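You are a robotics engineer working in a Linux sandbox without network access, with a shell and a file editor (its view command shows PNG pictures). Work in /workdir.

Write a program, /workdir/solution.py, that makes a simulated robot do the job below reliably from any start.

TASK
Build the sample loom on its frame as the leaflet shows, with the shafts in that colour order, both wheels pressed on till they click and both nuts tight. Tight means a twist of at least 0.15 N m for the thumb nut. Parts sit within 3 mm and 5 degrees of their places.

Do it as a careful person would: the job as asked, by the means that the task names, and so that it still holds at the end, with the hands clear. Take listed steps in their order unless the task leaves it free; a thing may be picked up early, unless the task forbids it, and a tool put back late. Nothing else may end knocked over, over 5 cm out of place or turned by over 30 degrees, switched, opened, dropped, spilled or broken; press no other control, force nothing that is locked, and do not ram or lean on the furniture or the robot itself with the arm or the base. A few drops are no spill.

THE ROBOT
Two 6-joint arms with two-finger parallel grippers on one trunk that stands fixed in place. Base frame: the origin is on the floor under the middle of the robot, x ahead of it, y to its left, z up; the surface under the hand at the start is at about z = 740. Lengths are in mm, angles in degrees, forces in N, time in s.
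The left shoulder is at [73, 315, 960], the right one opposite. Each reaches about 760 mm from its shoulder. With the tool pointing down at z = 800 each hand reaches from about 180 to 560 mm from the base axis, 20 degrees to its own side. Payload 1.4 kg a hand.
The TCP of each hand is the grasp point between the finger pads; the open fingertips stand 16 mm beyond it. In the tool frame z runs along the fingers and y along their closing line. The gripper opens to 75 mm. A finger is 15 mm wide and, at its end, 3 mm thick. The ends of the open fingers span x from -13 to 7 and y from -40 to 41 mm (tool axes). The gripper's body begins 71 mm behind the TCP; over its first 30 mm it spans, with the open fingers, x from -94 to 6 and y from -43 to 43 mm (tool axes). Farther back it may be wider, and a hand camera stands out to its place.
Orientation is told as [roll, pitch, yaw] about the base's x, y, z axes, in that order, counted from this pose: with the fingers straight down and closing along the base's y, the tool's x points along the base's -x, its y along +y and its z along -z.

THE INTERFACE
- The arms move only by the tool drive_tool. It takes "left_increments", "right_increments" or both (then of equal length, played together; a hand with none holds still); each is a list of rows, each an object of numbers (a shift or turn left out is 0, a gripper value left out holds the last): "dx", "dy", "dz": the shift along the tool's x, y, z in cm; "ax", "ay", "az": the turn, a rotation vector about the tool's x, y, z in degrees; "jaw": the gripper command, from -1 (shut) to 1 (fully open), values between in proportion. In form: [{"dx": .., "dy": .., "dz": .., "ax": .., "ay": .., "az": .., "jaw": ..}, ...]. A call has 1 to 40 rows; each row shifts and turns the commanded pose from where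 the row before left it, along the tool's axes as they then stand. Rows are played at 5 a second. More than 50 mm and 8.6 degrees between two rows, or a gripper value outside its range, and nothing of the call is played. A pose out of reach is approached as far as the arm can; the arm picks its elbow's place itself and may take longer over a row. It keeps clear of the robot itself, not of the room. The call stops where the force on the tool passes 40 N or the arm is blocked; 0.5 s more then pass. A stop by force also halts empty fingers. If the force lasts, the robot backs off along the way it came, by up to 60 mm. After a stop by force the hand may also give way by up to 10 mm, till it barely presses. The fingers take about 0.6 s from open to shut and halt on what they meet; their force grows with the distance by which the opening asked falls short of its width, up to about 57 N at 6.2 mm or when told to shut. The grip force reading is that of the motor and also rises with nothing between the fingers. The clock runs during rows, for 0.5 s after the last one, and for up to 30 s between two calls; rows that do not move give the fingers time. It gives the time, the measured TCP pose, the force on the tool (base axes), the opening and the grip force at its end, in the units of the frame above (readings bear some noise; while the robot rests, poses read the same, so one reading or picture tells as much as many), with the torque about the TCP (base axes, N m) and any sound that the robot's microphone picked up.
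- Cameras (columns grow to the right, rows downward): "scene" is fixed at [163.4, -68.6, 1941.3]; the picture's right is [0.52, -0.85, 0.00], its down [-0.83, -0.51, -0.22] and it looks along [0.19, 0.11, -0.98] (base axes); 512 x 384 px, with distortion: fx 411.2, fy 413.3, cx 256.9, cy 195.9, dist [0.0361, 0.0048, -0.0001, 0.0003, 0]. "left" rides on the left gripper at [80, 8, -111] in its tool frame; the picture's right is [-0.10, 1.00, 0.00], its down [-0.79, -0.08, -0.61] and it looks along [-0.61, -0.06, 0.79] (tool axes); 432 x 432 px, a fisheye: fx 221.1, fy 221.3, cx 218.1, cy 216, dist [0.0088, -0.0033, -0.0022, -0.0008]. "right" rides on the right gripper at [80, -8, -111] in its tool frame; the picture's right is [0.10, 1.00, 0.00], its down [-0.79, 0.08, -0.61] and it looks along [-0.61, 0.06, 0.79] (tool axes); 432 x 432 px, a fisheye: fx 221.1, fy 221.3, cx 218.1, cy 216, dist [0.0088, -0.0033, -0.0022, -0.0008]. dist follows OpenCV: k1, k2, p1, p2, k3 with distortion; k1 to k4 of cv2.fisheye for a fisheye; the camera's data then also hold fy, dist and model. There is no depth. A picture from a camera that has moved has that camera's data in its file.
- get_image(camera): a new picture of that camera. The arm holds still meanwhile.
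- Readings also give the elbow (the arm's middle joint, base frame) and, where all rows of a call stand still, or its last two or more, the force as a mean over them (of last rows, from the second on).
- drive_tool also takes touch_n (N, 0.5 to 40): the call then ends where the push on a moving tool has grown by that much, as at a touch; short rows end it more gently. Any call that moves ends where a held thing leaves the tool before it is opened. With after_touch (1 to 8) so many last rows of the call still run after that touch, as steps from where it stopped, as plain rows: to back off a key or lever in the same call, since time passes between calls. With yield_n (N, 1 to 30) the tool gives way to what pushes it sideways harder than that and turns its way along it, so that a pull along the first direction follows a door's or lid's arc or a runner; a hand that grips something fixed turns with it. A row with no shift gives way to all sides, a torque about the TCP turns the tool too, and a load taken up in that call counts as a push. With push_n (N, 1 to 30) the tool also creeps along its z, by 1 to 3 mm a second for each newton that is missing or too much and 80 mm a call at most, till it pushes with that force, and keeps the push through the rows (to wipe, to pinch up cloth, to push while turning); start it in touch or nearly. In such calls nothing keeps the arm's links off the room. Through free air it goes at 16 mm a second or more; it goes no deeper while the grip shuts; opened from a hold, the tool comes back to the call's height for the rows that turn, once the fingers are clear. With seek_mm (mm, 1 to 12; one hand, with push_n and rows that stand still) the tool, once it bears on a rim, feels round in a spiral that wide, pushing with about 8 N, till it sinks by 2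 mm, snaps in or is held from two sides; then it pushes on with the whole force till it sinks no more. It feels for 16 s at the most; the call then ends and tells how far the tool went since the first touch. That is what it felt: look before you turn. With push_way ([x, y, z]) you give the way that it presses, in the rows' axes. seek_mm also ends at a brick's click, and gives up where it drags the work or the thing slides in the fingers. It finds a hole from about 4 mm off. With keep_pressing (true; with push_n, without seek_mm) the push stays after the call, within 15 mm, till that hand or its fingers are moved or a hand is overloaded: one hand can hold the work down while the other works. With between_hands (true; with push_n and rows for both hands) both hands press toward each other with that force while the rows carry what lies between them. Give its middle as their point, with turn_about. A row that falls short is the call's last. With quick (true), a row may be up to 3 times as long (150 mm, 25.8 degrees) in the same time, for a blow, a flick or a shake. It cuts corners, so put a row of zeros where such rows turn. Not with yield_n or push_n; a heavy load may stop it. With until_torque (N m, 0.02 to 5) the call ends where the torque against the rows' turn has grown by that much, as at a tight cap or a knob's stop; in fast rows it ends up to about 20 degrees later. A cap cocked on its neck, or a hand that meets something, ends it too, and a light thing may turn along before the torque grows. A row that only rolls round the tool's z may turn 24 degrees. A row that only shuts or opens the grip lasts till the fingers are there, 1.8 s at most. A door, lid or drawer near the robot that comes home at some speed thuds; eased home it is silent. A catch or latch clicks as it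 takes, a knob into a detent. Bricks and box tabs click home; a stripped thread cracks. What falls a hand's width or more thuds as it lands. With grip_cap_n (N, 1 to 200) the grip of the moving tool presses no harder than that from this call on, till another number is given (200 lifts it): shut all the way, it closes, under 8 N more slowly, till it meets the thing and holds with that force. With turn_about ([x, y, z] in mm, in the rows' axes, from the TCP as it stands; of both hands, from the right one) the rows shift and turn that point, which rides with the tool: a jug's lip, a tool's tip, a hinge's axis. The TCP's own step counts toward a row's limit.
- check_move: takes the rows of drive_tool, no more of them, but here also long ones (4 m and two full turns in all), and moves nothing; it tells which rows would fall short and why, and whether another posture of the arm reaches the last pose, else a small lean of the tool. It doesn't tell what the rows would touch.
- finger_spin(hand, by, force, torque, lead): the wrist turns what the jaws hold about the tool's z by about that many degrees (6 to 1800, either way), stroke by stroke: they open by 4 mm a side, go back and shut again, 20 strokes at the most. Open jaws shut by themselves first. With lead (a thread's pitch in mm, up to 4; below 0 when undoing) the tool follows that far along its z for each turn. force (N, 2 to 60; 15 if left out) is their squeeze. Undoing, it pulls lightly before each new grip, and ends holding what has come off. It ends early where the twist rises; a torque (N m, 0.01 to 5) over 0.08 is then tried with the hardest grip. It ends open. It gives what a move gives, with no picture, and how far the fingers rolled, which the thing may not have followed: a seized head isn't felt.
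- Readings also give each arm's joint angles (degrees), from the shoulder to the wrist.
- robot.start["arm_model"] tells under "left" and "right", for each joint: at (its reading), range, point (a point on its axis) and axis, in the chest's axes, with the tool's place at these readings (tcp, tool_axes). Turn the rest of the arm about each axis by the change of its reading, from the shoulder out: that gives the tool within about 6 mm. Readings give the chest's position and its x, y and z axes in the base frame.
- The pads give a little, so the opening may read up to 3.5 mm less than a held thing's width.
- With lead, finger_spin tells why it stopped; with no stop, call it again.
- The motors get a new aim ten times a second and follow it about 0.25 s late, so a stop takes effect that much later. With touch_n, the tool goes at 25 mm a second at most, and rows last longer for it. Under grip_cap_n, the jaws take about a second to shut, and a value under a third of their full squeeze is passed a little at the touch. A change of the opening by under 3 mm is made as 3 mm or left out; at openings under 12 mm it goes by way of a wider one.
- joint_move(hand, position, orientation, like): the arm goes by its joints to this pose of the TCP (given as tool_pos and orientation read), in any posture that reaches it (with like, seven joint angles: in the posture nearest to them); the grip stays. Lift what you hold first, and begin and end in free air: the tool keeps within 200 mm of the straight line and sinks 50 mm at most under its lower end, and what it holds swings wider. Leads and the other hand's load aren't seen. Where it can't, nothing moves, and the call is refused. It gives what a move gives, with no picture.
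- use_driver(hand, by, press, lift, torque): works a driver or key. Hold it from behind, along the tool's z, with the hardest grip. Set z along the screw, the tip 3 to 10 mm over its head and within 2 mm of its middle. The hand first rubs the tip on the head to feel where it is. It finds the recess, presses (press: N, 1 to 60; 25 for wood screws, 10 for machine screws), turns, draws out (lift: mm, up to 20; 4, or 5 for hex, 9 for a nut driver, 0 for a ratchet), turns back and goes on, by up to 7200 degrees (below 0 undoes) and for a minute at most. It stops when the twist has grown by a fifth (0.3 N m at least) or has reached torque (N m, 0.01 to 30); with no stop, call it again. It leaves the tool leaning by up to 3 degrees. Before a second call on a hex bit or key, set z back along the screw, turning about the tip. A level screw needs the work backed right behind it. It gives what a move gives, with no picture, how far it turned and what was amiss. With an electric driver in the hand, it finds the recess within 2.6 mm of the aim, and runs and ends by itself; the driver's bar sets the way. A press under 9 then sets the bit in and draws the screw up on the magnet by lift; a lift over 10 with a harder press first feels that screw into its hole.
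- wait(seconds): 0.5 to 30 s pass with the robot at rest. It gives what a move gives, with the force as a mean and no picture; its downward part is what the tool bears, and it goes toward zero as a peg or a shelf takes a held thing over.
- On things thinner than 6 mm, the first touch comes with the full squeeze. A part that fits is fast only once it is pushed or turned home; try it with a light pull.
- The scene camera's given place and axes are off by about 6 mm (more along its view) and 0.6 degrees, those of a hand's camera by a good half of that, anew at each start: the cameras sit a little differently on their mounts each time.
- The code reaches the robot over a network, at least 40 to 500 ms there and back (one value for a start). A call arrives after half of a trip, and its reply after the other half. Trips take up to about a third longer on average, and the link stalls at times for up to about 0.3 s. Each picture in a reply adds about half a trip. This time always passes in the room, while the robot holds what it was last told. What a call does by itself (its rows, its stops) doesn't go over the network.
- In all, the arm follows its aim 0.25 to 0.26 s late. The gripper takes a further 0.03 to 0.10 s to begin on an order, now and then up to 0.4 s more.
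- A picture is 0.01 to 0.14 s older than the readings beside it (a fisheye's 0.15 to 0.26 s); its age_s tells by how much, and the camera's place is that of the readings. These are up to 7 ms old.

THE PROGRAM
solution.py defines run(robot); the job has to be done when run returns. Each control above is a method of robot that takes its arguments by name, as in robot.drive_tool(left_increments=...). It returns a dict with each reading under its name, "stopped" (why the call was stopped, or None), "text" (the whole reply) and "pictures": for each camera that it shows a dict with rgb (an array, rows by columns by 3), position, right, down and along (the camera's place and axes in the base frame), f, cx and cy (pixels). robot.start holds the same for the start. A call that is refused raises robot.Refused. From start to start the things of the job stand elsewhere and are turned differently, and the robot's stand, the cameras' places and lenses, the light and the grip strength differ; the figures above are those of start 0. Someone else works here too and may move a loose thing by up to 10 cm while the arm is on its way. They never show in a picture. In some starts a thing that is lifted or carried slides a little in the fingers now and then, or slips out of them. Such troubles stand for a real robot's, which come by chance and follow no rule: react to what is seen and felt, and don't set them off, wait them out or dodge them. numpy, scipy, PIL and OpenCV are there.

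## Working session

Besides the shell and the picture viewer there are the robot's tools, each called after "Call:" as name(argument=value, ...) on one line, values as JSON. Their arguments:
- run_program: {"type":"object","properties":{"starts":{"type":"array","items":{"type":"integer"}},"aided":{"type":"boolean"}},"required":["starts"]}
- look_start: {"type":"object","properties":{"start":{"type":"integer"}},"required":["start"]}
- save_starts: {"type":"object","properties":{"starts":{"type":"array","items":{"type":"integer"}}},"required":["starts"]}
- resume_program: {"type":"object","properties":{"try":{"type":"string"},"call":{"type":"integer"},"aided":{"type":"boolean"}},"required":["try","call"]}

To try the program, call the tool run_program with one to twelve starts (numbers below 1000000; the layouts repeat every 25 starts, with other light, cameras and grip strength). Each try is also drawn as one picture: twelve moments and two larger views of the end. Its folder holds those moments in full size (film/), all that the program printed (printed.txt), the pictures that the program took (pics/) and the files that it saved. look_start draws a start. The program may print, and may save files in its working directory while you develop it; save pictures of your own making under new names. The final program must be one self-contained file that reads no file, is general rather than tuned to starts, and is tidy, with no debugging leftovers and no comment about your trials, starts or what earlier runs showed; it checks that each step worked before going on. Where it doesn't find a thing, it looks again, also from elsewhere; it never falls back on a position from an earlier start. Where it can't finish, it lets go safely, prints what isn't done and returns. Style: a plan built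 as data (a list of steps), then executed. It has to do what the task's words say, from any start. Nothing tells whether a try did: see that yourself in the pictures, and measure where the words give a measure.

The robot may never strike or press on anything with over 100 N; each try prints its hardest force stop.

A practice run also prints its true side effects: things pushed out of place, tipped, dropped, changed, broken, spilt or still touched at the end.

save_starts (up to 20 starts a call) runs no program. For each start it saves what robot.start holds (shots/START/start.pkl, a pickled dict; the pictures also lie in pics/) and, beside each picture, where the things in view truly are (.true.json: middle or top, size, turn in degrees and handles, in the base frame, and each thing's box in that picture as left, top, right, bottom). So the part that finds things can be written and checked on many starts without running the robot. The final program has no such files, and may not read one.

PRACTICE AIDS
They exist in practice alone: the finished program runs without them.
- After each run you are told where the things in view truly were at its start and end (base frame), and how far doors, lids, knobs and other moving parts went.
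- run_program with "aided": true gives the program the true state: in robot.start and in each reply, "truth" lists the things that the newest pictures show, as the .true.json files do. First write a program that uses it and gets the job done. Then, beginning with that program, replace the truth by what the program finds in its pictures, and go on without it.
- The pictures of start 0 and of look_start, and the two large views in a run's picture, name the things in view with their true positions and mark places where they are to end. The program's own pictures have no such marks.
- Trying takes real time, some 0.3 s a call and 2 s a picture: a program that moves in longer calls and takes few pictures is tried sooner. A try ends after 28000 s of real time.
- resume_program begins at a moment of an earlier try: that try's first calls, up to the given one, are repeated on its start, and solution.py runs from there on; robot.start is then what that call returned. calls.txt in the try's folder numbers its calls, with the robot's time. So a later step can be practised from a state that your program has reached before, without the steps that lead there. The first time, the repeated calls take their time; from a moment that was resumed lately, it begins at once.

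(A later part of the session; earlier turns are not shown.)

View /workdir/v/a.png

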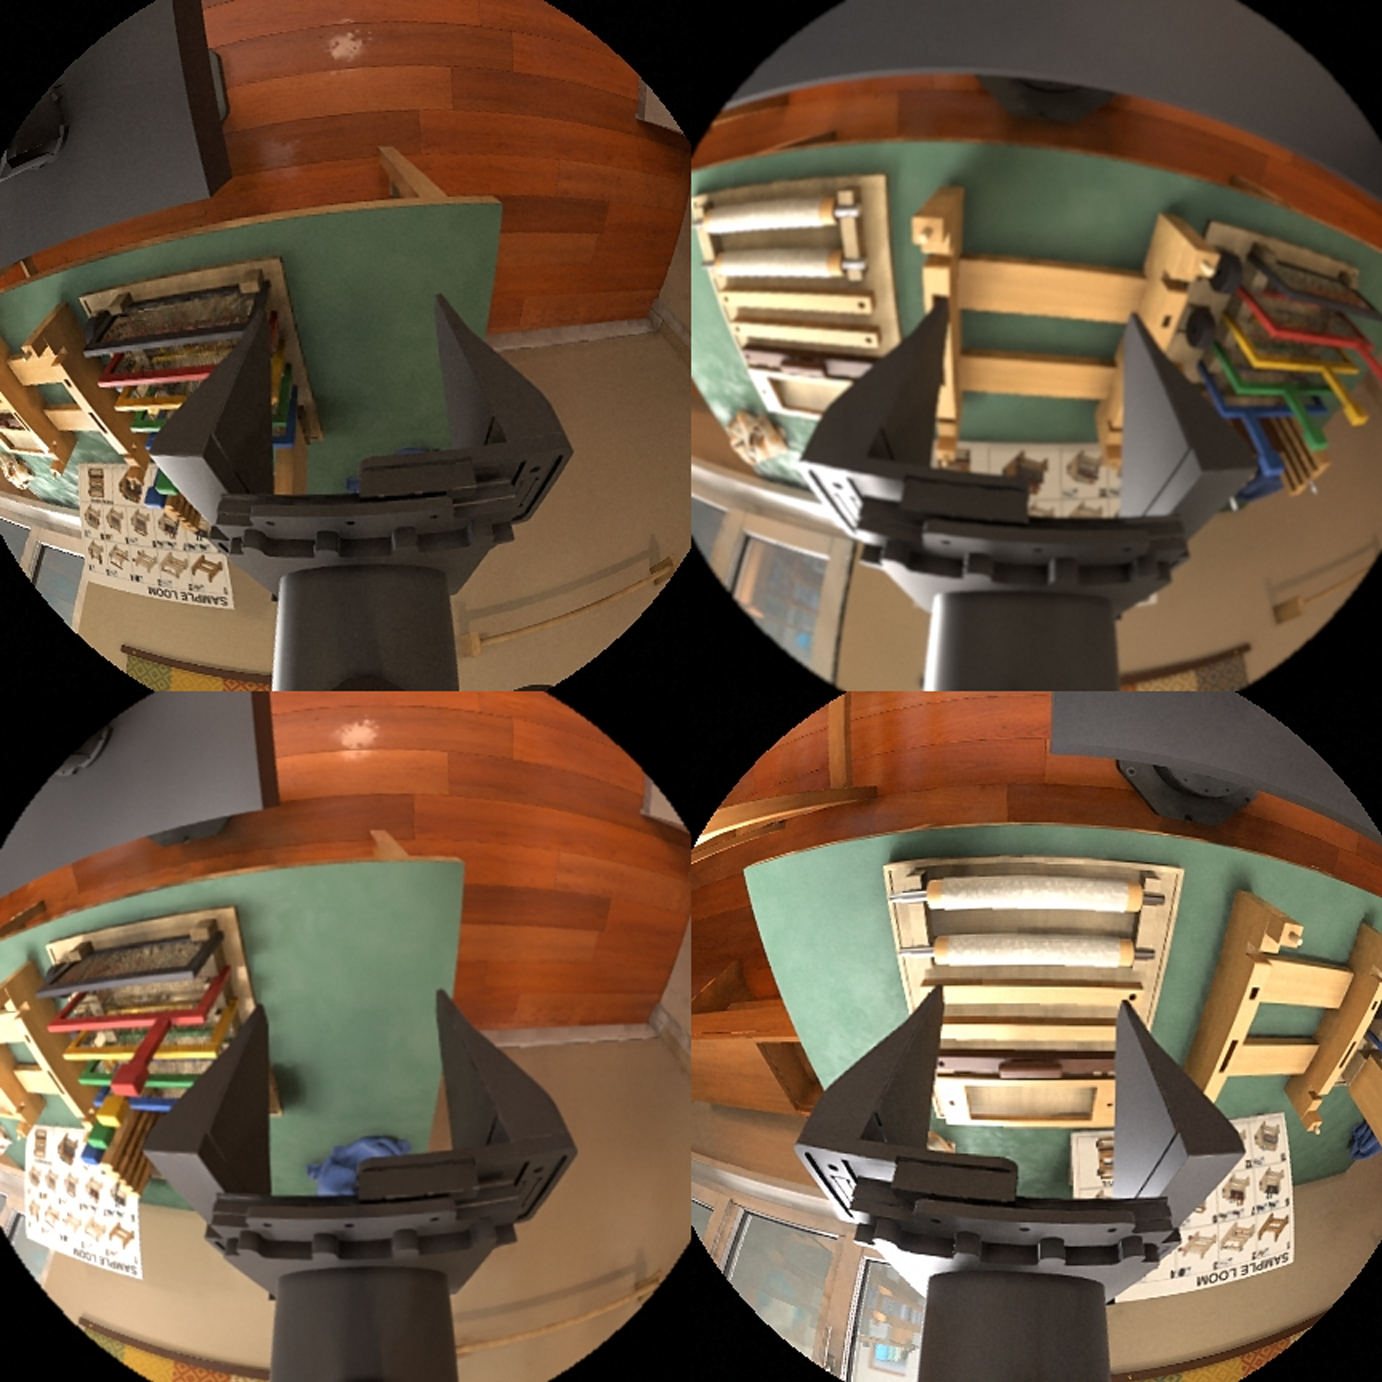

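```bash
cd /workdir; cat > kin.py <<'EOF'
import numpy as np, pickle
from scipy.spatial.transform import Rotation as Rot
s=pickle.load(open('shots/0/start.pkl','rb'))
for h in ('left','right'):
    m=s['arm_model'][h]
    at=np.array(m['at']);P=np.array(m['point']);A=np.array(m['axis'])
    def fk(q,upto=7):
        T=np.eye(4);pts=[];axs=[]
        for i in range(7):
            pts.append(T[:3,:3]@P[i]+T[:3,3]);axs.append(T[:3,:3]@A[i])
            if i==2: continue
            R=Rot.from_rotvec(A[i]/np.linalg.norm(A[i])*np.radians(q[i]-at[i])).as_matrix()
            M=np.eye(4);M[:3,:3]=R;M[:3,3]=P[i]-R@P[i];T=T@M
        return np.array(pts),np.array(axs),T[:3,:3]@np.array(m['tcp'])+T[:3,3],T[:3,:3]@np.array(m['tool_axes']).T
    np.set_printoptions(precision=3,suppress=True)
    for x in fk([0,0,0,90,0,90,0]): print(x)
EOF
python3 kin.py; python3 -c "
import pickle
for i in (3,7):
    print(pickle.load(open(f'/workdir/shots/{i}/start.pkl','rb'))['arm_model'])
"
```

```text
[[ 60.    300.    -40.9  ]
 [ 79.99  299.936   0.   ]
 [ 79.99  299.936   0.   ]
 [ 79.963 299.92  263.981]
 [325.    299.936 324.027]
 [399.015 299.971 363.526]
 [434.314 299.948 324.006]]
[[ 0.  0. -1.]
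 [ 0.  1.  0.]
 [ 0.  0.  0.]
 [ 0.  1.  0.]
 [ 0.  1. -0.]
 [-0. -0.  1.]
 [-1.  0. -0.]]
[565.328 299.921 279.996]
[[ 0.  0.  1.]
 [ 0.  1. -0.]
 [-1.  0.  0.]]
[[  60.    -300.     -40.9  ]
 [  80.012 -299.956    0.   ]
 [  80.012 -299.956    0.   ]
 [  80.012 -300.002  263.989]
 [ 324.995 -299.989  323.943]
 [ 398.954 -299.965  363.458]
 [ 434.296 -299.945  323.93 ]]
[[ 0.  0.  1.]
 [-0.  1.  0.]
 [ 0.  0.  0.]
 [-0.  1.  0.]
 [-0.  1. -0.]
 [-0. -0. -1.]
 [ 1.  0. -0.]]
[ 565.293 -299.921  280.009]
[[-0. -0.  1.]
 [-0.  1.  0.]
 [-1.  0. -0.]]
{'left': {'at': [-38.22, 4.4, 0.0, 99.23, 76.01, 90.73, -38.11], 'range': [[-148.0, 173.0], [-88.0, 118.0], [0.0, 0.0], [2.0, 175.0], [-88.0, 88.0], [2.0, 178.0], [-118.0, 118.0]], 'point': [[60.0, 300.0, -40.9], [75.7, 312.4, 0.0], [75.7, 312.4, 0.0], [91.6, 324.9, 263.2], [289.8, 481.0, 263.8], [321.2, 505.7, 190.1], [290.1, 481.8, 154.5]], 'axis': [[0.0, 0.0, -1.0], [-0.6187, 0.7856, 0.0], [0.0, 0.0, 0.0], [-0.6187, 0.7856, 0.0], [-0.6187, 0.7856, 0.0], [0.7856, 0.6187, 0.0064], [0.0029, -0.0139, 0.9999]], 'slides': [False, False, False, False, False, False, False], 'tcp': [245.7, 483.5, 23.6], 'tool_axes': [[-1.0, -0.0021, 0.0028], [-0.002, 0.9999, 0.0139], [-0.0029, 0.0139, -0.9999]]}, 'right': {'at': [-28.08, 5.93, 0.0, 97.37, 76.6, 90.64, -27.88], 'range': [[-148.0, 173.0], [-88.0, 118.0], [0.0, 0.0], [2.0, 175.0], [-88.0, 88.0], [2.0, 178.0], [-118.0, 118.0]], 'point': [[60.0, -300.0, -40.9], [77.7, -309.4, 0.0], [77.7, -309.4, 0.0], [101.7, -322.2, 262.6], [324.2, -441.0, 264.6], [359.2, -459.7, 190.7], [324.2, -441.4, 155.3]], 'axis': [[0.0, 0.0, 1.0], [0.4708, 0.8823, 0.0], [0.0, 0.0, 0.0], [0.4708, 0.8823, 0.0], [0.4708, 0.8823, 0.0], [-0.8823, 0.4708, -0.0018], [-0.0036, -0.0107, -0.9999]], 'slides': [False, False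, False, False, False, False, False], 'tcp': [279.8, -442.7, 24.5], 'tool_axes': [[-1.0, 0.0037, 0.0036], [0.0036, 0.9999, -0.0107], [-0.0036, -0.0107, -0.9999]]}}
{'left': {'at': [-30.99, 5.56, 0.0, 97.99, 76.03, 90.58, -30.71], 'range': [[-148.0, 173.0], [-88.0, 118.0], [0.0, 0.0], [2.0, 175.0], [-88.0, 88.0], [2.0, 178.0], [-118.0, 118.0]], 'point': [[60.0, 300.0, -40.9], [77.2, 310.3, 0.0], [77.2, 310.3, 0.0], [99.1, 323.5, 262.8], [315.3, 453.3, 263.7], [349.6, 474.0, 190.0], [315.8, 454.1, 154.4]], 'axis': [[0.0, 0.0, -1.0], [-0.5149, 0.8572, 0.0], [0.0, 0.0, 0.0], [-0.5149, 0.8572, 0.0], [-0.5149, 0.8572, 0.0], [0.8572, 0.5149, 0.0074], [-0.0011, -0.0125, 0.9999]], 'slides': [False, False, False, False, False, False, False], 'tcp': [271.9, 455.5, 23.3], 'tool_axes': [[-1.0, -0.005, -0.0011], [-0.005, 0.9999, 0.0125], [0.0011, 0.0125, -0.9999]]}, 'right': {'at': [26.46, 7.58, 0.0, 95.26, 76.86, 89.62, 26.35], 'range': [[-148.0, 173.0], [-88.0, 118.0], [0.0, 0.0], [2.0, 175.0], [-88.0, 88.0], [2.0, 178.0], [-118.0, 118.0]], 'point': [[60.0, -300.0, -40.9], [77.9, -291.1, 0.0], [77.9, -291.1, 0.0], [109.1, -275.5, 261.7], [334.9, -163.1, 265.7], [370.6, -145.4, 191.9], [335.3, -162.7, 156.4]], 'axis': [[0.0, 0.0, 1.0], [-0.4456, 0.8952, 0.0], [0.0, 0.0, 0.0], [-0.4456, 0.8952, 0.0], [-0.4456, 0.8952, 0.0], [-0.8952, -0.4456, -0.0051], [0.0016, 0.0083, -1.0]], 'slides': [False, False, False, False, False, False, False], 'tcp': [291.5, -161.7, 25.4], 'tool_axes': [[-1.0, -0.002, -0.0016], [-0.002, 1.0, 0.0083], [0.0016, 0.0083, -1.0]]}}
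```

```bash
cd /workdir; cat > solution.py <<'EOF'
import numpy as np, time, pickle, cv2
from scipy.spatial.transform import Rotation as Rot
R0=np.diag([-1.,1,-1])
def Rof(rpy): return Rot.from_euler('xyz',rpy,degrees=True).as_matrix()@R0
LOG=[]
def run(robot):
    def show(tag,r,h='right'):
        print(tag,r['time_s'],r[h+'_tool_pos'],r[h+'_orientation'],r[h+'_wrist_force'],r[h+'_joint angles'],r['stopped'],list(r.get('pictures',{}).keys()))
        LOG.append((tag,r))
    t=time.time()
    r=robot.drive_tool(right_increments=[{'dz':-1}]*3); show('up30',r); print(r['text'], time.time()-t); print(r.keys())
    r=robot.drive_tool(right_increments=[{'dz':0}]); show('zero',r)
    r=robot.drive_tool(right_increments=[{'dz':0}]); show('zero',r)
    r=robot.drive_tool(right_increments=[{'dz':0.1}]); show('dn1',r)
    r=robot.drive_tool(right_increments=[{'dz':0.1}]); show('dn1',r)
    r=robot.drive_tool(right_increments=[{'dz':0.1}]); show('dn1',r)
    def jm(p,o,h='right'):
        t=time.time()
        try:
            r=robot.joint_move(hand=h,position=p,orientation=o); show(f'jm {p} {o}',r,h)
        except robot.Refused as e:
            print('refused',p,o,e); return
        t1=time.time()
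        r=robot.get_image(camera=h); show('img',r,h); print(t1-t,time.time()-t1)
        return r
    jm([450,-200,1000],[0,-40,0])
    r=jm([640,-80,950],[0,-60,0]); print(r['text'])
    for z,x in ((990,770),(910,725),(850,690)):
        for y in (-200,-80,40):
            jm([x,y,z],[0,-62,0])
    jm([600,-80,950],[0,-60,0])
    pickle.dump(LOG,open('log.pkl','wb'))
EOF
```

```text
(no output)
```

Call:
run_program(starts=[3], aided=true)

```text
start 3: the program crashed; ended at 8 s after 8 calls; force stops 0; side effects: none; picture: runs/004_start3/film.png
truly, at the start (base frame, mm): heddle shaft middle [326.0, 240.0, 846.0], turned -91.0 degrees; heddle shaft middle [368.0, 239.0, 846.0], turned -91.0 degrees; heddle shaft middle [410.0, 238.0, 846.0], turned -91.0 degrees; heddle shaft middle [452.0, 238.0, 846.0], turned -91.0 degrees; reed middle [284.0, 240.0, 798.0], turned -91.0 degrees; castle post middle [531.0, 324.0, 848.0], turned -91.0 degrees; beater arm middle [531.0, 269.0, 818.0], turned -91.0 degrees; castle post middle [529.0, 159.0, 848.0], turned 89.0 degrees; beater arm middle [530.0, 214.0, 818.0], turned 89.0 degrees; apron roller middle [289.0, -451.0, 767.0], turned -180.0 degrees; cross beam middle [404.0, -445.0, 757.0], turned -90.0 degrees; apron roller middle [349.0, -451.0, 767.0], turned -180.0 degrees; cross beam middle [456.0, -445.0, 757.0], turned -90.0 degrees; beater cap middle [509.0, -445.0, 765.0], turned -90.0 degrees; castle top middle [582.0, -445.0, 764.0], turned -90.0 degrees; ratchet wheel middle [303.0, 100.0, 772.0], turned -1.0 degrees
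truly, at the end (base frame, mm): heddle shaft middle [326.0, 240.0, 846.0], turned -91.0 degrees; heddle shaft middle [368.0, 239.0, 846.0], turned -91.0 degrees; heddle shaft middle [410.0, 238.0, 846.0], turned -91.0 degrees; heddle shaft middle [452.0, 238.0, 846.0], turned -91.0 degrees; reed middle [284.0, 240.0, 798.0], turned -91.0 degrees; castle post middle [531.0, 324.0, 848.0], turned -91.0 degrees; beater arm middle [531.0, 269.0, 818.0], turned -91.0 degrees; castle post middle [529.0, 159.0, 848.0], turned 89.0 degrees; beater arm middle [530.0, 214.0, 818.0], turned 89.0 degrees; apron roller middle [289.0, -451.0, 767.0], turned -180.0 degrees; cross beam middle [404.0, -445.0, 757.0], turned -90.0 degrees; apron roller middle [349.0, -451.0, 767.0], turned -180.0 degrees; cross beam middle [456.0, -445.0, 757.0], turned -90.0 degrees; beater cap middle [509.0, -445.0, 765.0], turned -90.0 degrees; castle top middle [582.0, -445.0, 764.0], turned -90.0 degrees; ratchet wheel middle [303.0, 100.0, 772.0], turned -1.0 degrees
0, 99.2, 76.0, 90.7, -38.1]
left_elbow: [91.9, 325.0, 1222.9]
right_tool_pos: [278.7, -441.6, 1013.4]
right_orientation: [-0.7, 0.1, -0.1]
right_wrist_force: [-1.0, 0.3, -0.6]
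right_torque: [-0.02, -0.01, 0.01]
right_gripper_width: 74.9
right_gripper_force: 0.1
right_joint angles: [-28.0, 6.0, 0.0, 90.8, 83.0, 90.7, -27.8]
right_elbow: [101.9, -322.0, 1222.9]
right joints allow a turn about the tool's z of: [150.0, -90.0]
chest position: [-0.2, -0.1, 960.0]
chest axes: [[1.0, 0.0, 0.0], [0.0, 1.0, 0.0], [0.0, 0.0, 1.0]] 1.4649667739868164
dict_keys(['stopped', 'text', 'time_s', 'left_tool_pos', 'left_orientation', 'left_wrist_force', 'left_torque', 'left_gripper_width', 'left_gripper_force', 'left_joint angles', 'left_elbow', 'right_tool_pos', 'right_orientation', 'right_wrist_force', 'right_torque', 'right_gripper_width', 'right_gripper_force', 'right_joint angles', 'right_elbow', "right joints allow a turn about the tool's z of", 'chest position', 'chest axes', 'truth', 'pictures'])
zero 2.3 [278.9, -441.7, 1013.4] [-0.7, 0.0, -0.1] [-1.3, -0.1, -0.6] [-27.9, 6.0, 0.0, 90.8, 83.0, 90.7, -27.8] None []
zero 3.2 [278.9, -441.7, 1013.5] [-0.7, 0.0, -0.1] [-1.9, 1.2, -1.6] [-27.9, 6.0, 0.0, 90.8, 83.0, 90.7, -27.8] None []
dn1 4.2 [279.2, -442.2, 1013.4] [-0.7, 0.0, -0.2] [-1.1, 1.3, -0.1] [-28.1, 6.0, 0.0, 90.8, 82.9, 90.6, -27.9] None []
dn1 5.2 [279.3, -442.1, 1013.4] [-0.7, 0.0, -0.2] [0.0, 0.7, -0.7] [-28.0, 6.0, 0.0, 90.7, 82.9, 90.7, -27.9] None []
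dn1 6.2 [279.4, -442.1, 1013.4] [-0.7, 0.0, -0.2] [-0.6, 0.1, 0.4] [-28.0, 6.0, 0.0, 90.8, 82.9, 90.7, -27.9] None []
jm [450, -200, 1000] [0, -40, 0] 7.7 [451.9, -201.5, 997.9] [-0.1, -39.1, 0.1] [-0.1, 0.1, -0.1] [17.0, 4.0, 0.0, 102.0, 36.1, 100.7, 13.3] None []
Traceback (most recent call last):
  File "solution.py", line 26, in run
    jm([450,-200,1000],[0,-40,0])
    ~~^^^^^^^^^^^^^^^^^^^^^^^^^^^
  File "solution.py", line 24, in jm
    r=robot.get_image(camera=h); show('img',r,h); print(t1-t,time.time()-t1)
                                 ~~~~^^^^^^^^^^^
  File "solution.py", line 8, in show
    print(tag,r['time_s'],r[h+'_tool_pos'],r[h+'_orientation'],r[h+'_wrist_force'],r[h+'_joint angles'],r['stopped'],list(r.get('pictures',{}).keys()))
              ~^^^^^^^^^^
KeyError: 'time_s'
```

```bash
cd /workdir; cat > solution.py <<'EOF'
import numpy as np, time, pickle, cv2
LOG=[]
def run(robot):
    def show(tag,r,h='right'):
        print(tag,r['time_s'],r[h+'_tool_pos'],r[h+'_orientation'],r[h+'_wrist_force'],r[h+'_joint angles'],r['stopped'],list(r.get('pictures',{}).keys()))
    def jm(p,o,h='right'):
        t=time.time()
        try:
            r=robot.joint_move(hand=h,position=p,orientation=o); show(f'jm {p} {o}',r,h)
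        except robot.Refused as e:
            print('refused',p,o,e); return
        t1=time.time()
        im=robot.get_image(camera=h); print(t1-t,time.time()-t1)
        LOG.append((r,im))
        return im
    jm([450,-200,1000],[0,-40,0])
    r=jm([640,-80,950],[0,-60,0]); print(r['text'],r.keys())
    for z,x in ((990,770),(910,725),(850,690)):
        for y in (-200,-80,40):
            jm([x,y,z],[0,-62,0])
    jm([600,-80,950],[0,-60,0])
    pickle.dump(LOG,open('log.pkl','wb'))
EOF
```

```text
(no output)
```

Call:
run_program(starts=[3])

```text
start 3: the program ran to its end; ended at 14 s after 19 calls; force stops 0; side effects: none; picture: runs/005_start3/film.png
truly, at the start (base frame, mm): heddle shaft middle [326.0, 240.0, 846.0], turned -91.0 degrees; heddle shaft middle [368.0, 239.0, 846.0], turned -91.0 degrees; heddle shaft middle [410.0, 238.0, 846.0], turned -91.0 degrees; heddle shaft middle [452.0, 238.0, 846.0], turned -91.0 degrees; reed middle [284.0, 240.0, 798.0], turned -91.0 degrees; castle post middle [531.0, 324.0, 848.0], turned -91.0 degrees; beater arm middle [531.0, 269.0, 818.0], turned -91.0 degrees; castle post middle [529.0, 159.0, 848.0], turned 89.0 degrees; beater arm middle [530.0, 214.0, 818.0], turned 89.0 degrees; apron roller middle [289.0, -451.0, 767.0], turned -180.0 degrees; cross beam middle [404.0, -445.0, 757.0], turned -90.0 degrees; apron roller middle [349.0, -451.0, 767.0], turned -180.0 degrees; cross beam middle [456.0, -445.0, 757.0], turned -90.0 degrees; beater cap middle [509.0, -445.0, 765.0], turned -90.0 degrees; castle top middle [582.0, -445.0, 764.0], turned -90.0 degrees; ratchet wheel middle [303.0, 100.0, 772.0], turned -1.0 degrees
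truly, at the end (base frame, mm): heddle shaft middle [326.0, 240.0, 846.0], turned -91.0 degrees; heddle shaft middle [368.0, 239.0, 846.0], turned -91.0 degrees; heddle shaft middle [410.0, 238.0, 846.0], turned -91.0 degrees; heddle shaft middle [452.0, 238.0, 846.0], turned -91.0 degrees; reed middle [284.0, 240.0, 798.0], turned -91.0 degrees; castle post middle [531.0, 324.0, 848.0], turned -91.0 degrees; beater arm middle [531.0, 269.0, 818.0], turned -91.0 degrees; castle post middle [529.0, 159.0, 848.0], turned 89.0 degrees; beater arm middle [530.0, 214.0, 818.0], turned 89.0 degrees; apron roller middle [289.0, -451.0, 767.0], turned -180.0 degrees; cross beam middle [404.0, -445.0, 757.0], turned -90.0 degrees; apron roller middle [349.0, -451.0, 767.0], turned -180.0 degrees; cross beam middle [456.0, -445.0, 757.0], turned -90.0 degrees; beater cap middle [509.0, -445.0, 765.0], turned -90.0 degrees; castle top middle [582.0, -445.0, 764.0], turned -90.0 degrees; ratchet wheel middle [303.0, 100.0, 772.0], turned -1.0 degrees
jm [450, -200, 1000] [0, -40, 0] 1.4 [451.0, -200.8, 997.5] [-0.1, -39.3, 0.1] [0.7, 0.4, 1.0] [17.2, 3.8, 0.0, 102.5, 35.7, 100.9, 13.4] None []
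1.3157463073730469 1.4652020931243896
jm [640, -80, 950] [0, -60, 0] 3.2 [635.4, -83.8, 947.8] [-0.7, -58.8, 0.9] [-2.0, -2.3, 0.1] [25.4, 41.5, 0.0, 72.5, 9.9, 111.4, 13.3] None []
1.5410816669464111 1.2711427211761475
taken dict_keys(['stopped', 'text', 'taken', 'pictures'])
refused [770, -200, 990] [0, -62, 0] it found no way there; nothing moved
refused [770, -80, 990] [0, -62, 0] it found no way there; nothing moved
refused [770, 40, 990] [0, -62, 0] it found no way there; nothing moved
jm [725, -200, 910] [0, -62, 0] 5.7 [721.5, -209.0, 911.0] [0.3, -61.4, -1.5] [-0.4, -1.5, 1.1] [9.9, 53.7, 0.0, 61.7, 3.7, 99.7, 5.5] None []
1.0978100299835205 1.573446273803711
jm [725, -80, 910] [0, -62, 0] 7.4 [724.9, -77.4, 916.8] [0.3, -62.5, 0.3] [-4.2, -2.4, -0.3] [22.3, 67.8, 0.0, 33.9, 17.5, 109.1, 10.5] None []
1.4784350395202637 1.2477965354919434
refused [725, 40, 910] [0, -62, 0] it found no way there; nothing moved
jm [690, -200, 850] [0, -62, 0] 9.6 [692.0, -198.5, 845.2] [0.5, -61.7, -0.9] [3.5, 1.4, -0.6] [11.4, 52.9, 0.0, 79.6, -13.7, 100.3, 5.9] None []
1.377695083618164 1.2110166549682617
jm [690, -80, 850] [0, -62, 0] 11.2 [689.2, -74.7, 857.9] [0.7, -62.7, 0.3] [-3.7, -1.5, -1.3] [23.9, 59.3, 0.0, 64.4, -4.4, 110.2, 11.3] None []
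1.2657678127288818 1.4609086513519287
refused [690, 40, 850] [0, -62, 0] it found no way there; nothing moved
jm [600, -80, 950] [0, -60, 0] 13.2 [606.7, -77.3, 957.7] [1.1, -61.5, -0.7] [1.5, 0.9, -0.2] [27.7, 34.2, 0.0, 84.2, 2.9, 113.6, 14.3] None []
1.1331076622009277 1.1930840015411377
```

```bash
cd /workdir; ls runs/005_start3 runs/005_start3/*; cat runs/005_start3/calls.txt | head -8; cat > cam.py <<'EOF'
import numpy as np, cv2, pickle
def project(p,X):
    """base points -> pixels, for a picture dict"""
    R=np.array([p['right'],p['down'],p['along']]); c=(np.asarray(X,float)-p['position'])@R.T
    return proj_cam(p,c)
def proj_cam(p,c):
    if p['model']=='fisheye':
        r=np.hypot(c[...,0],c[...,1])+1e-12; th=np.arctan2(r,c[...,2]); k=p['dist']; t2=th*th
        d=th*(1+t2*(k[0]+t2*(k[1]+t2*(k[2]+t2*k[3]))))/r
        return np.stack([p['f']*c[...,0]*d+p['cx'],p['fy']*c[...,1]*d+p['cy']],-1)
    x=c[...,0]/c[...,2];y=c[...,1]/c[...,2];r2=x*x+y*y;k=p['dist'];d=1+r2*(k[0]+r2*(k[1]+r2*k[4]))
    return np.stack([p['f']*(x*d+2*k[2]*x*y+k[3]*(r2+2*x*x))+p['cx'],p['fy']*(y*d+k[2]*(r2+2*y*y)+2*k[3]*x*y)+p['cy']],-1)
def plane_view(p,o,u,v,w,h,s):
    g=np.stack(np.meshgrid(np.arange(int(w*s))/s,np.arange(int(h*s))/s),-1)
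    X=np.array(o)+g[...,:1]*np.array(u)+g[...,1:]*np.array(v)
    uv=project(p,X).astype(np.float32)
    return cv2.remap(np.ascontiguousarray(p['rgb'][:,:,::-1]),uv[...,0],uv[...,1],cv2.INTER_CUBIC)
EOF
python3 -c "
from cam import *
L=pickle.load(open('runs/005_start3/log.pkl','rb'))
ims=[plane_view(im['pictures']['right'],[840,160,1010],[0,-1,0],[-.5,0,-.866],480,330,1.5) for r,im in L]
cv2.imwrite('v/a.png',np.vstack([np.hstack(ims[1:3]),np.hstack(ims[3:5]),np.hstack(ims[5:7])]))
"
```

```text
runs/005_start3/calls.txt
runs/005_start3/film.png
runs/005_start3/log.pkl
runs/005_start3/printed.txt
runs/005_start3/solution.py

runs/005_start3:
calls.txt
film
film.png
log.pkl
pics
printed.txt
solution.py

runs/005_start3/film:
00_0s.png
01_0s.png
02_6s.png
03_6s.png
04_6s.png
05_6s.png
06_11s.png
07_11s.png
08_11s.png
09_11s.png
10_14s.png
11_14s.png

runs/005_start3/pics:
000_left.json
000_left.png
000_right.json
000_right.png
000_scene.json
000_scene.png
002_right.json
002_right.png
004_right.json
004_right.png
010_right.json
010_right.png
012_right.json
012_right.png
015_right.json
015_right.png
018_right.json
018_right.png
021_right.json
021_right.png
1 1.4 s joint_move
2 1.7 s get_image
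3 3.2 s joint_move
4 3.5 s get_image
5 5.7 s joint_move
6 6.0 s get_image
7 7.4 s joint_move
8 7.7 s get_image
```

View /workdir/v/a.png

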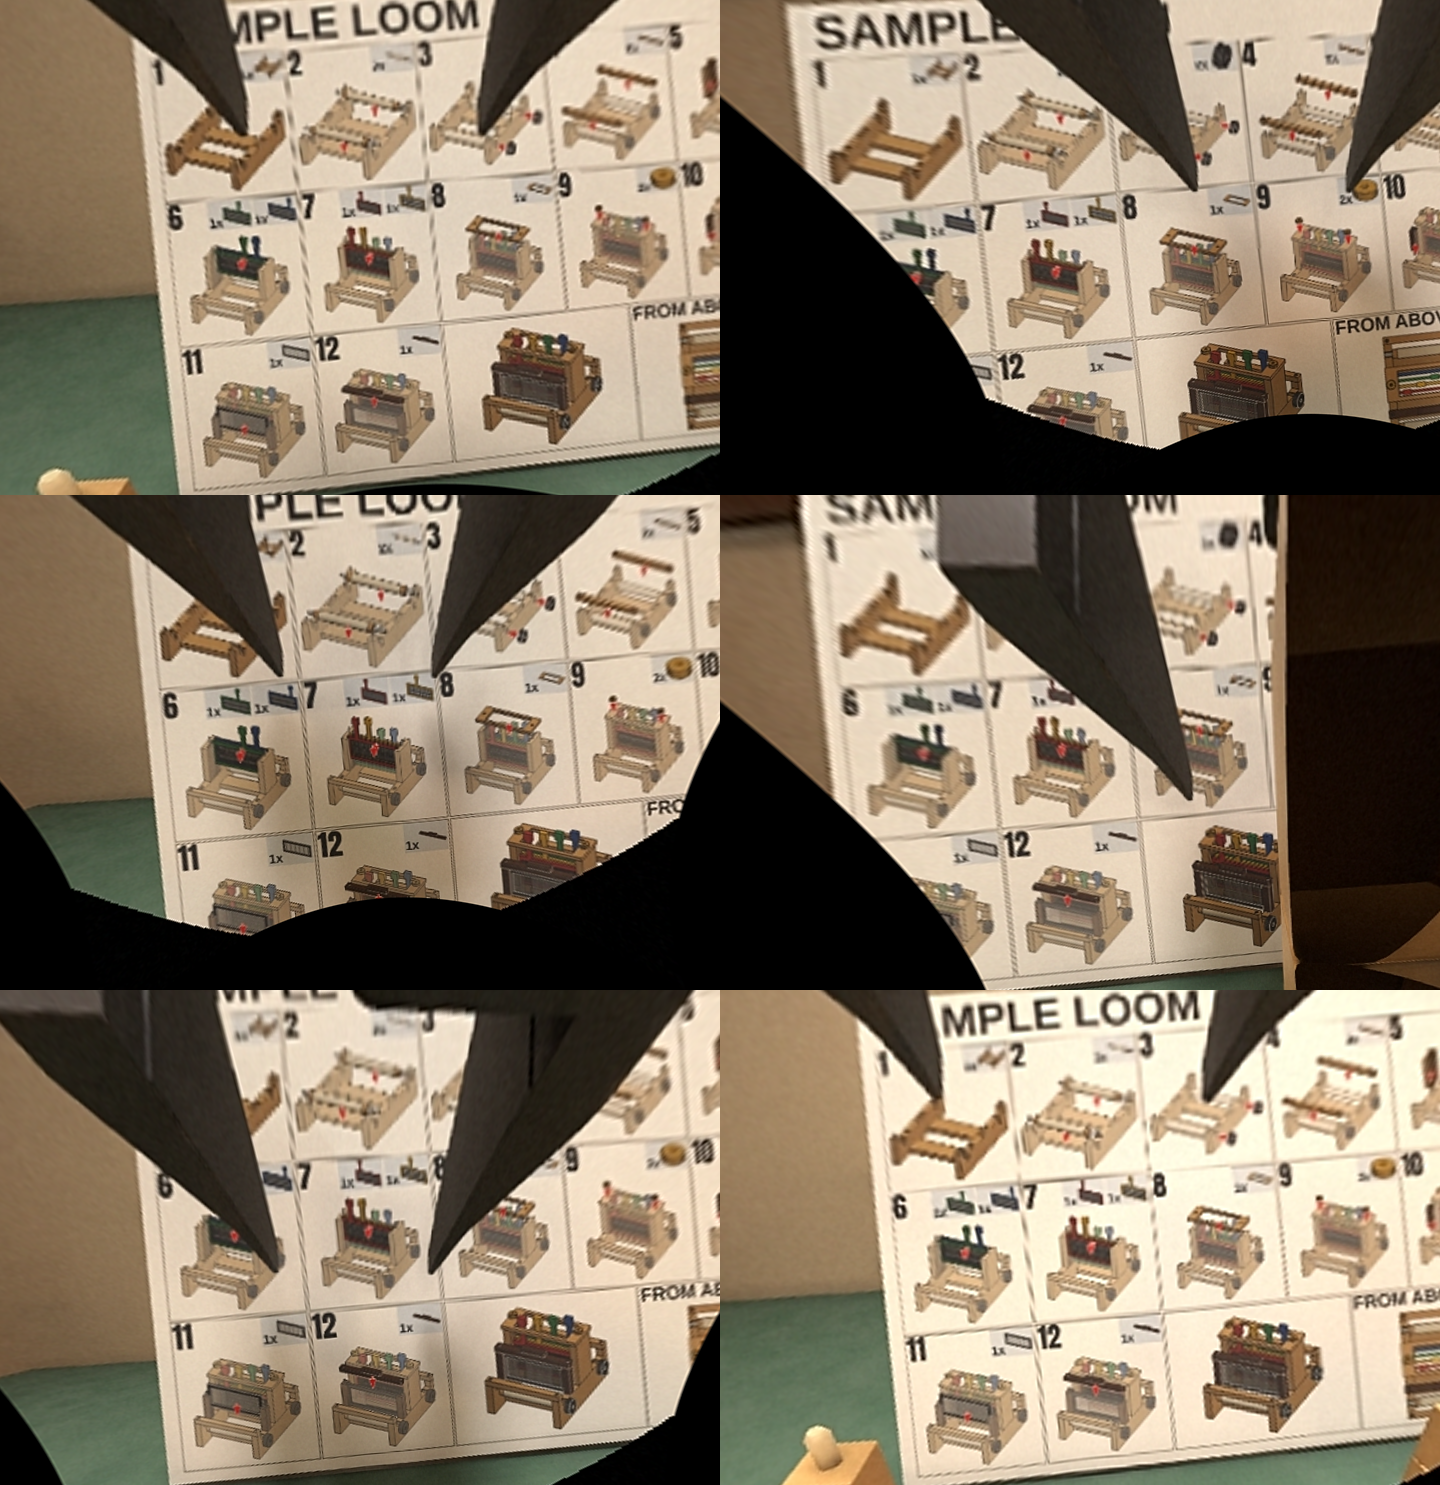

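```bash
cd /workdir; cat > solution.py <<'EOF'
import numpy as np, time, pickle, cv2
LOG=[]
def run(robot):
    def jm(p,o,h='right',pic=True):
        try:
            r=robot.joint_move(hand=h,position=p,orientation=o)
        except robot.Refused as e:
            print('refused',h,p,o); return
        if r['stopped']: print(p,o,r['stopped'])
        if pic:
            im=robot.get_image(camera=h)
            LOG.append((h,r,im['pictures'][h]))
    # tray
    for p,o in [([370,-445,950],[0,0,0]),([470,-445,950],[0,0,0]),([560,-445,900],[0,-10,0]),([370,-560,840],[0,0,0]),([370,-340,840],[0,0,0]),
                ([470,-560,840],[0,0,0]),([470,-340,840],[0,0,0]),([600,-540,840],[0,-10,0]),([600,-350,840],[0,-10,0]),([560,-445,830],[0,-10,0]),
                ([350,-520,850],[0,0,90]),([330,-540,830],[25,0,90]),([500,-500,850],[0,0,90]),([350,-400,850],[0,0,-90]),([500,-400,880],[0,0,-80]),
                ([330,-560,830],[0,-30,0]),([400,-445,900],[0,-30,0])]: jm(p,o)
    jm([400,-300,980],[0,0,0],pic=False)
    for p,o in [([450,-115,1000],[0,0,0]),([530,-115,950],[0,-10,0]),([380,-115,930],[0,0,0]),([370,-225,900],[0,0,0]),([450,-225,880],[0,0,0]),([540,-225,880],[0,0,0]),([620,-225,900],[0,-20,0]),
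                ([370,-10,900],[0,0,0]),([450,-10,890],[0,-10,0]),([540,-10,900],[0,-20,0]),([600,-115,900],[0,-25,0]),
                ([350,-230,900],[0,-20,90]),([450,-230,900],[0,-20,90]),([540,-230,900],[0,-20,90]),([340,-80,900],[0,-20,90]),([450,-80,900],[0,-20,90]),([540,-80,900],[0,-20,60]),
                ([330,-115,900],[0,-30,0]),([450,-115,980],[0,0,45]),([450,-115,980],[0,0,-45]),
                ([700,-230,920],[0,-55,0]),([700,-290,900],[0,-55,0]),([690,-290,860],[0,-45,0])]: jm(p,o)
    jm([600,-300,1000],[0,-30,0],pic=False)
    jm([300,-420,1000],[0,0,0],pic=False)
    h='left'
    for p,o in [([330,330,1020],[0,-10,0]),([380,240,1020],[0,-10,0]),([480,240,1020],[0,-20,0]),([580,240,1010],[0,-30,0]),([400,100,1000],[0,-10,0]),([500,80,1000],[0,-20,0]),
                ([400,70,900],[0,0,0]),([500,70,900],[0,-10,0]),([580,60,900],[0,-25,0]),([450,50,1000],[0,-10,0]),
                ([450,-115,1000],[0,-20,0]),([400,-50,950],[0,0,-60]),([400,100,1020],[0,-10,-60]),([400,330,1010],[0,-20,-90]),([520,300,1010],[0,-20,-70]),([500,200,1010],[0,-20,45]),([400,200,1010],[0,-10,80]),
                ([400,450,1000],[0,-20,-60]),([400,430,900],[0,-30,-80]),([530,430,900],[0,-30,-70]),([400,470,1000],[0,-20,-60]),([300,240,1000],[0,-40,0])]: jm(p,o,h)
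    pickle.dump(LOG,open('log.pkl','wb'))
EOF
```

```text
(no output)
```

Call:
run_program(starts=[3])

```text
start 3: the program ran to its end; ended at 93 s after 109 calls; force stops 0; side effects: none; picture: runs/006_start3/film.png
truly, at the start (base frame, mm): heddle shaft middle [326.0, 240.0, 846.0], turned -91.0 degrees; heddle shaft middle [368.0, 239.0, 846.0], turned -91.0 degrees; heddle shaft middle [410.0, 238.0, 846.0], turned -91.0 degrees; heddle shaft middle [452.0, 238.0, 846.0], turned -91.0 degrees; reed middle [284.0, 240.0, 798.0], turned -91.0 degrees; castle post middle [531.0, 324.0, 848.0], turned -91.0 degrees; beater arm middle [531.0, 269.0, 818.0], turned -91.0 degrees; castle post middle [529.0, 159.0, 848.0], turned 89.0 degrees; beater arm middle [530.0, 214.0, 818.0], turned 89.0 degrees; apron roller middle [289.0, -451.0, 767.0], turned -180.0 degrees; cross beam middle [404.0, -445.0, 757.0], turned -90.0 degrees; apron roller middle [349.0, -451.0, 767.0], turned -180.0 degrees; cross beam middle [456.0, -445.0, 757.0], turned -90.0 degrees; beater cap middle [509.0, -445.0, 765.0], turned -90.0 degrees; castle top middle [582.0, -445.0, 764.0], turned -90.0 degrees; ratchet wheel middle [303.0, 100.0, 772.0], turned -1.0 degrees
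truly, at the end (base frame, mm): heddle shaft middle [326.0, 240.0, 846.0], turned -91.0 degrees; heddle shaft middle [368.0, 239.0, 846.0], turned -91.0 degrees; heddle shaft middle [410.0, 238.0, 846.0], turned -91.0 degrees; heddle shaft middle [452.0, 238.0, 846.0], turned -91.0 degrees; reed middle [284.0, 240.0, 798.0], turned -91.0 degrees; castle post middle [531.0, 324.0, 848.0], turned -91.0 degrees; beater arm middle [531.0, 269.0, 818.0], turned -91.0 degrees; castle post middle [529.0, 159.0, 848.0], turned 89.0 degrees; beater arm middle [530.0, 214.0, 818.0], turned 89.0 degrees; apron roller middle [289.0, -451.0, 767.0], turned -180.0 degrees; cross beam middle [404.0, -445.0, 757.0], turned -90.0 degrees; apron roller middle [349.0, -451.0, 767.0], turned -180.0 degrees; cross beam middle [456.0, -445.0, 757.0], turned -90.0 degrees; beater cap middle [509.0, -445.0, 765.0], turned -90.0 degrees; castle top middle [582.0, -445.0, 764.0], turned -90.0 degrees; ratchet wheel middle [303.0, 100.0, 772.0], turned -1.0 degrees
refused right [470, -445, 950] [0, 0, 0]
refused right [560, -445, 900] [0, -10, 0]
refused right [600, -540, 840] [0, -10, 0]
refused right [600, -350, 840] [0, -10, 0]
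refused right [350, -520, 850] [0, 0, 90]
refused right [450, -115, 1000] [0, 0, 0]
refused right [530, -115, 950] [0, -10, 0]
refused right [540, -225, 880] [0, 0, 0]
refused right [620, -225, 900] [0, -20, 0]
refused right [540, -10, 900] [0, -20, 0]
refused right [600, -115, 900] [0, -25, 0]
refused right [450, -115, 980] [0, 0, 45]
refused right [450, -115, 980] [0, 0, -45]
refused left [580, 60, 900] [0, -25, 0]
refused left [450, 50, 1000] [0, -10, 0]
refused left [450, -115, 1000] [0, -20, 0]
refused left [400, -50, 950] [0, 0, -60]
refused left [520, 300, 1010] [0, -20, -70]
```

```bash
cd /workdir; cat > sheet.py <<'EOF'
import sys,pickle,cv2,numpy as np
def sheet(ims,cols,s=1,labels=None,out='v/a.png'):
    o=[]
    for i,im in enumerate(ims):
        im=cv2.resize(np.ascontiguousarray(im),None,fx=s,fy=s,interpolation=cv2.INTER_CUBIC)
        if labels is not None: cv2.putText(im,str(labels[i]),(4,22),0,0.7,(0,255,255),2)
        o.append(im)
    while len(o)%cols: o.append(o[0]*0)
    cv2.imwrite(out,np.vstack([np.hstack(o[i:i+cols]) for i in range(0,len(o),cols)]))
if __name__=='__main__':
    L=pickle.load(open(sys.argv[1],'rb')); idx=eval(sys.argv[2]); cols=int(sys.argv[3]); s=float(sys.argv[4])
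    sheet([L[i][2]['rgb'][:330,:,::-1][::-1,::-1] for i in idx],cols,s,list(idx),sys.argv[5] if len(sys.argv)>5 else 'v/a.png')
EOF
python3 sheet.py runs/006_start3/log.pkl "range(12)" 3 1.4 v/a.png; python3 sheet.py runs/006_start3/log.pkl "range(12,27)" 3 1.4 v/b.png;  python3 sheet.py runs/006_start3/log.pkl "range(27,44)" 4 1.1 v/c.png
```

```text
(no output)
```

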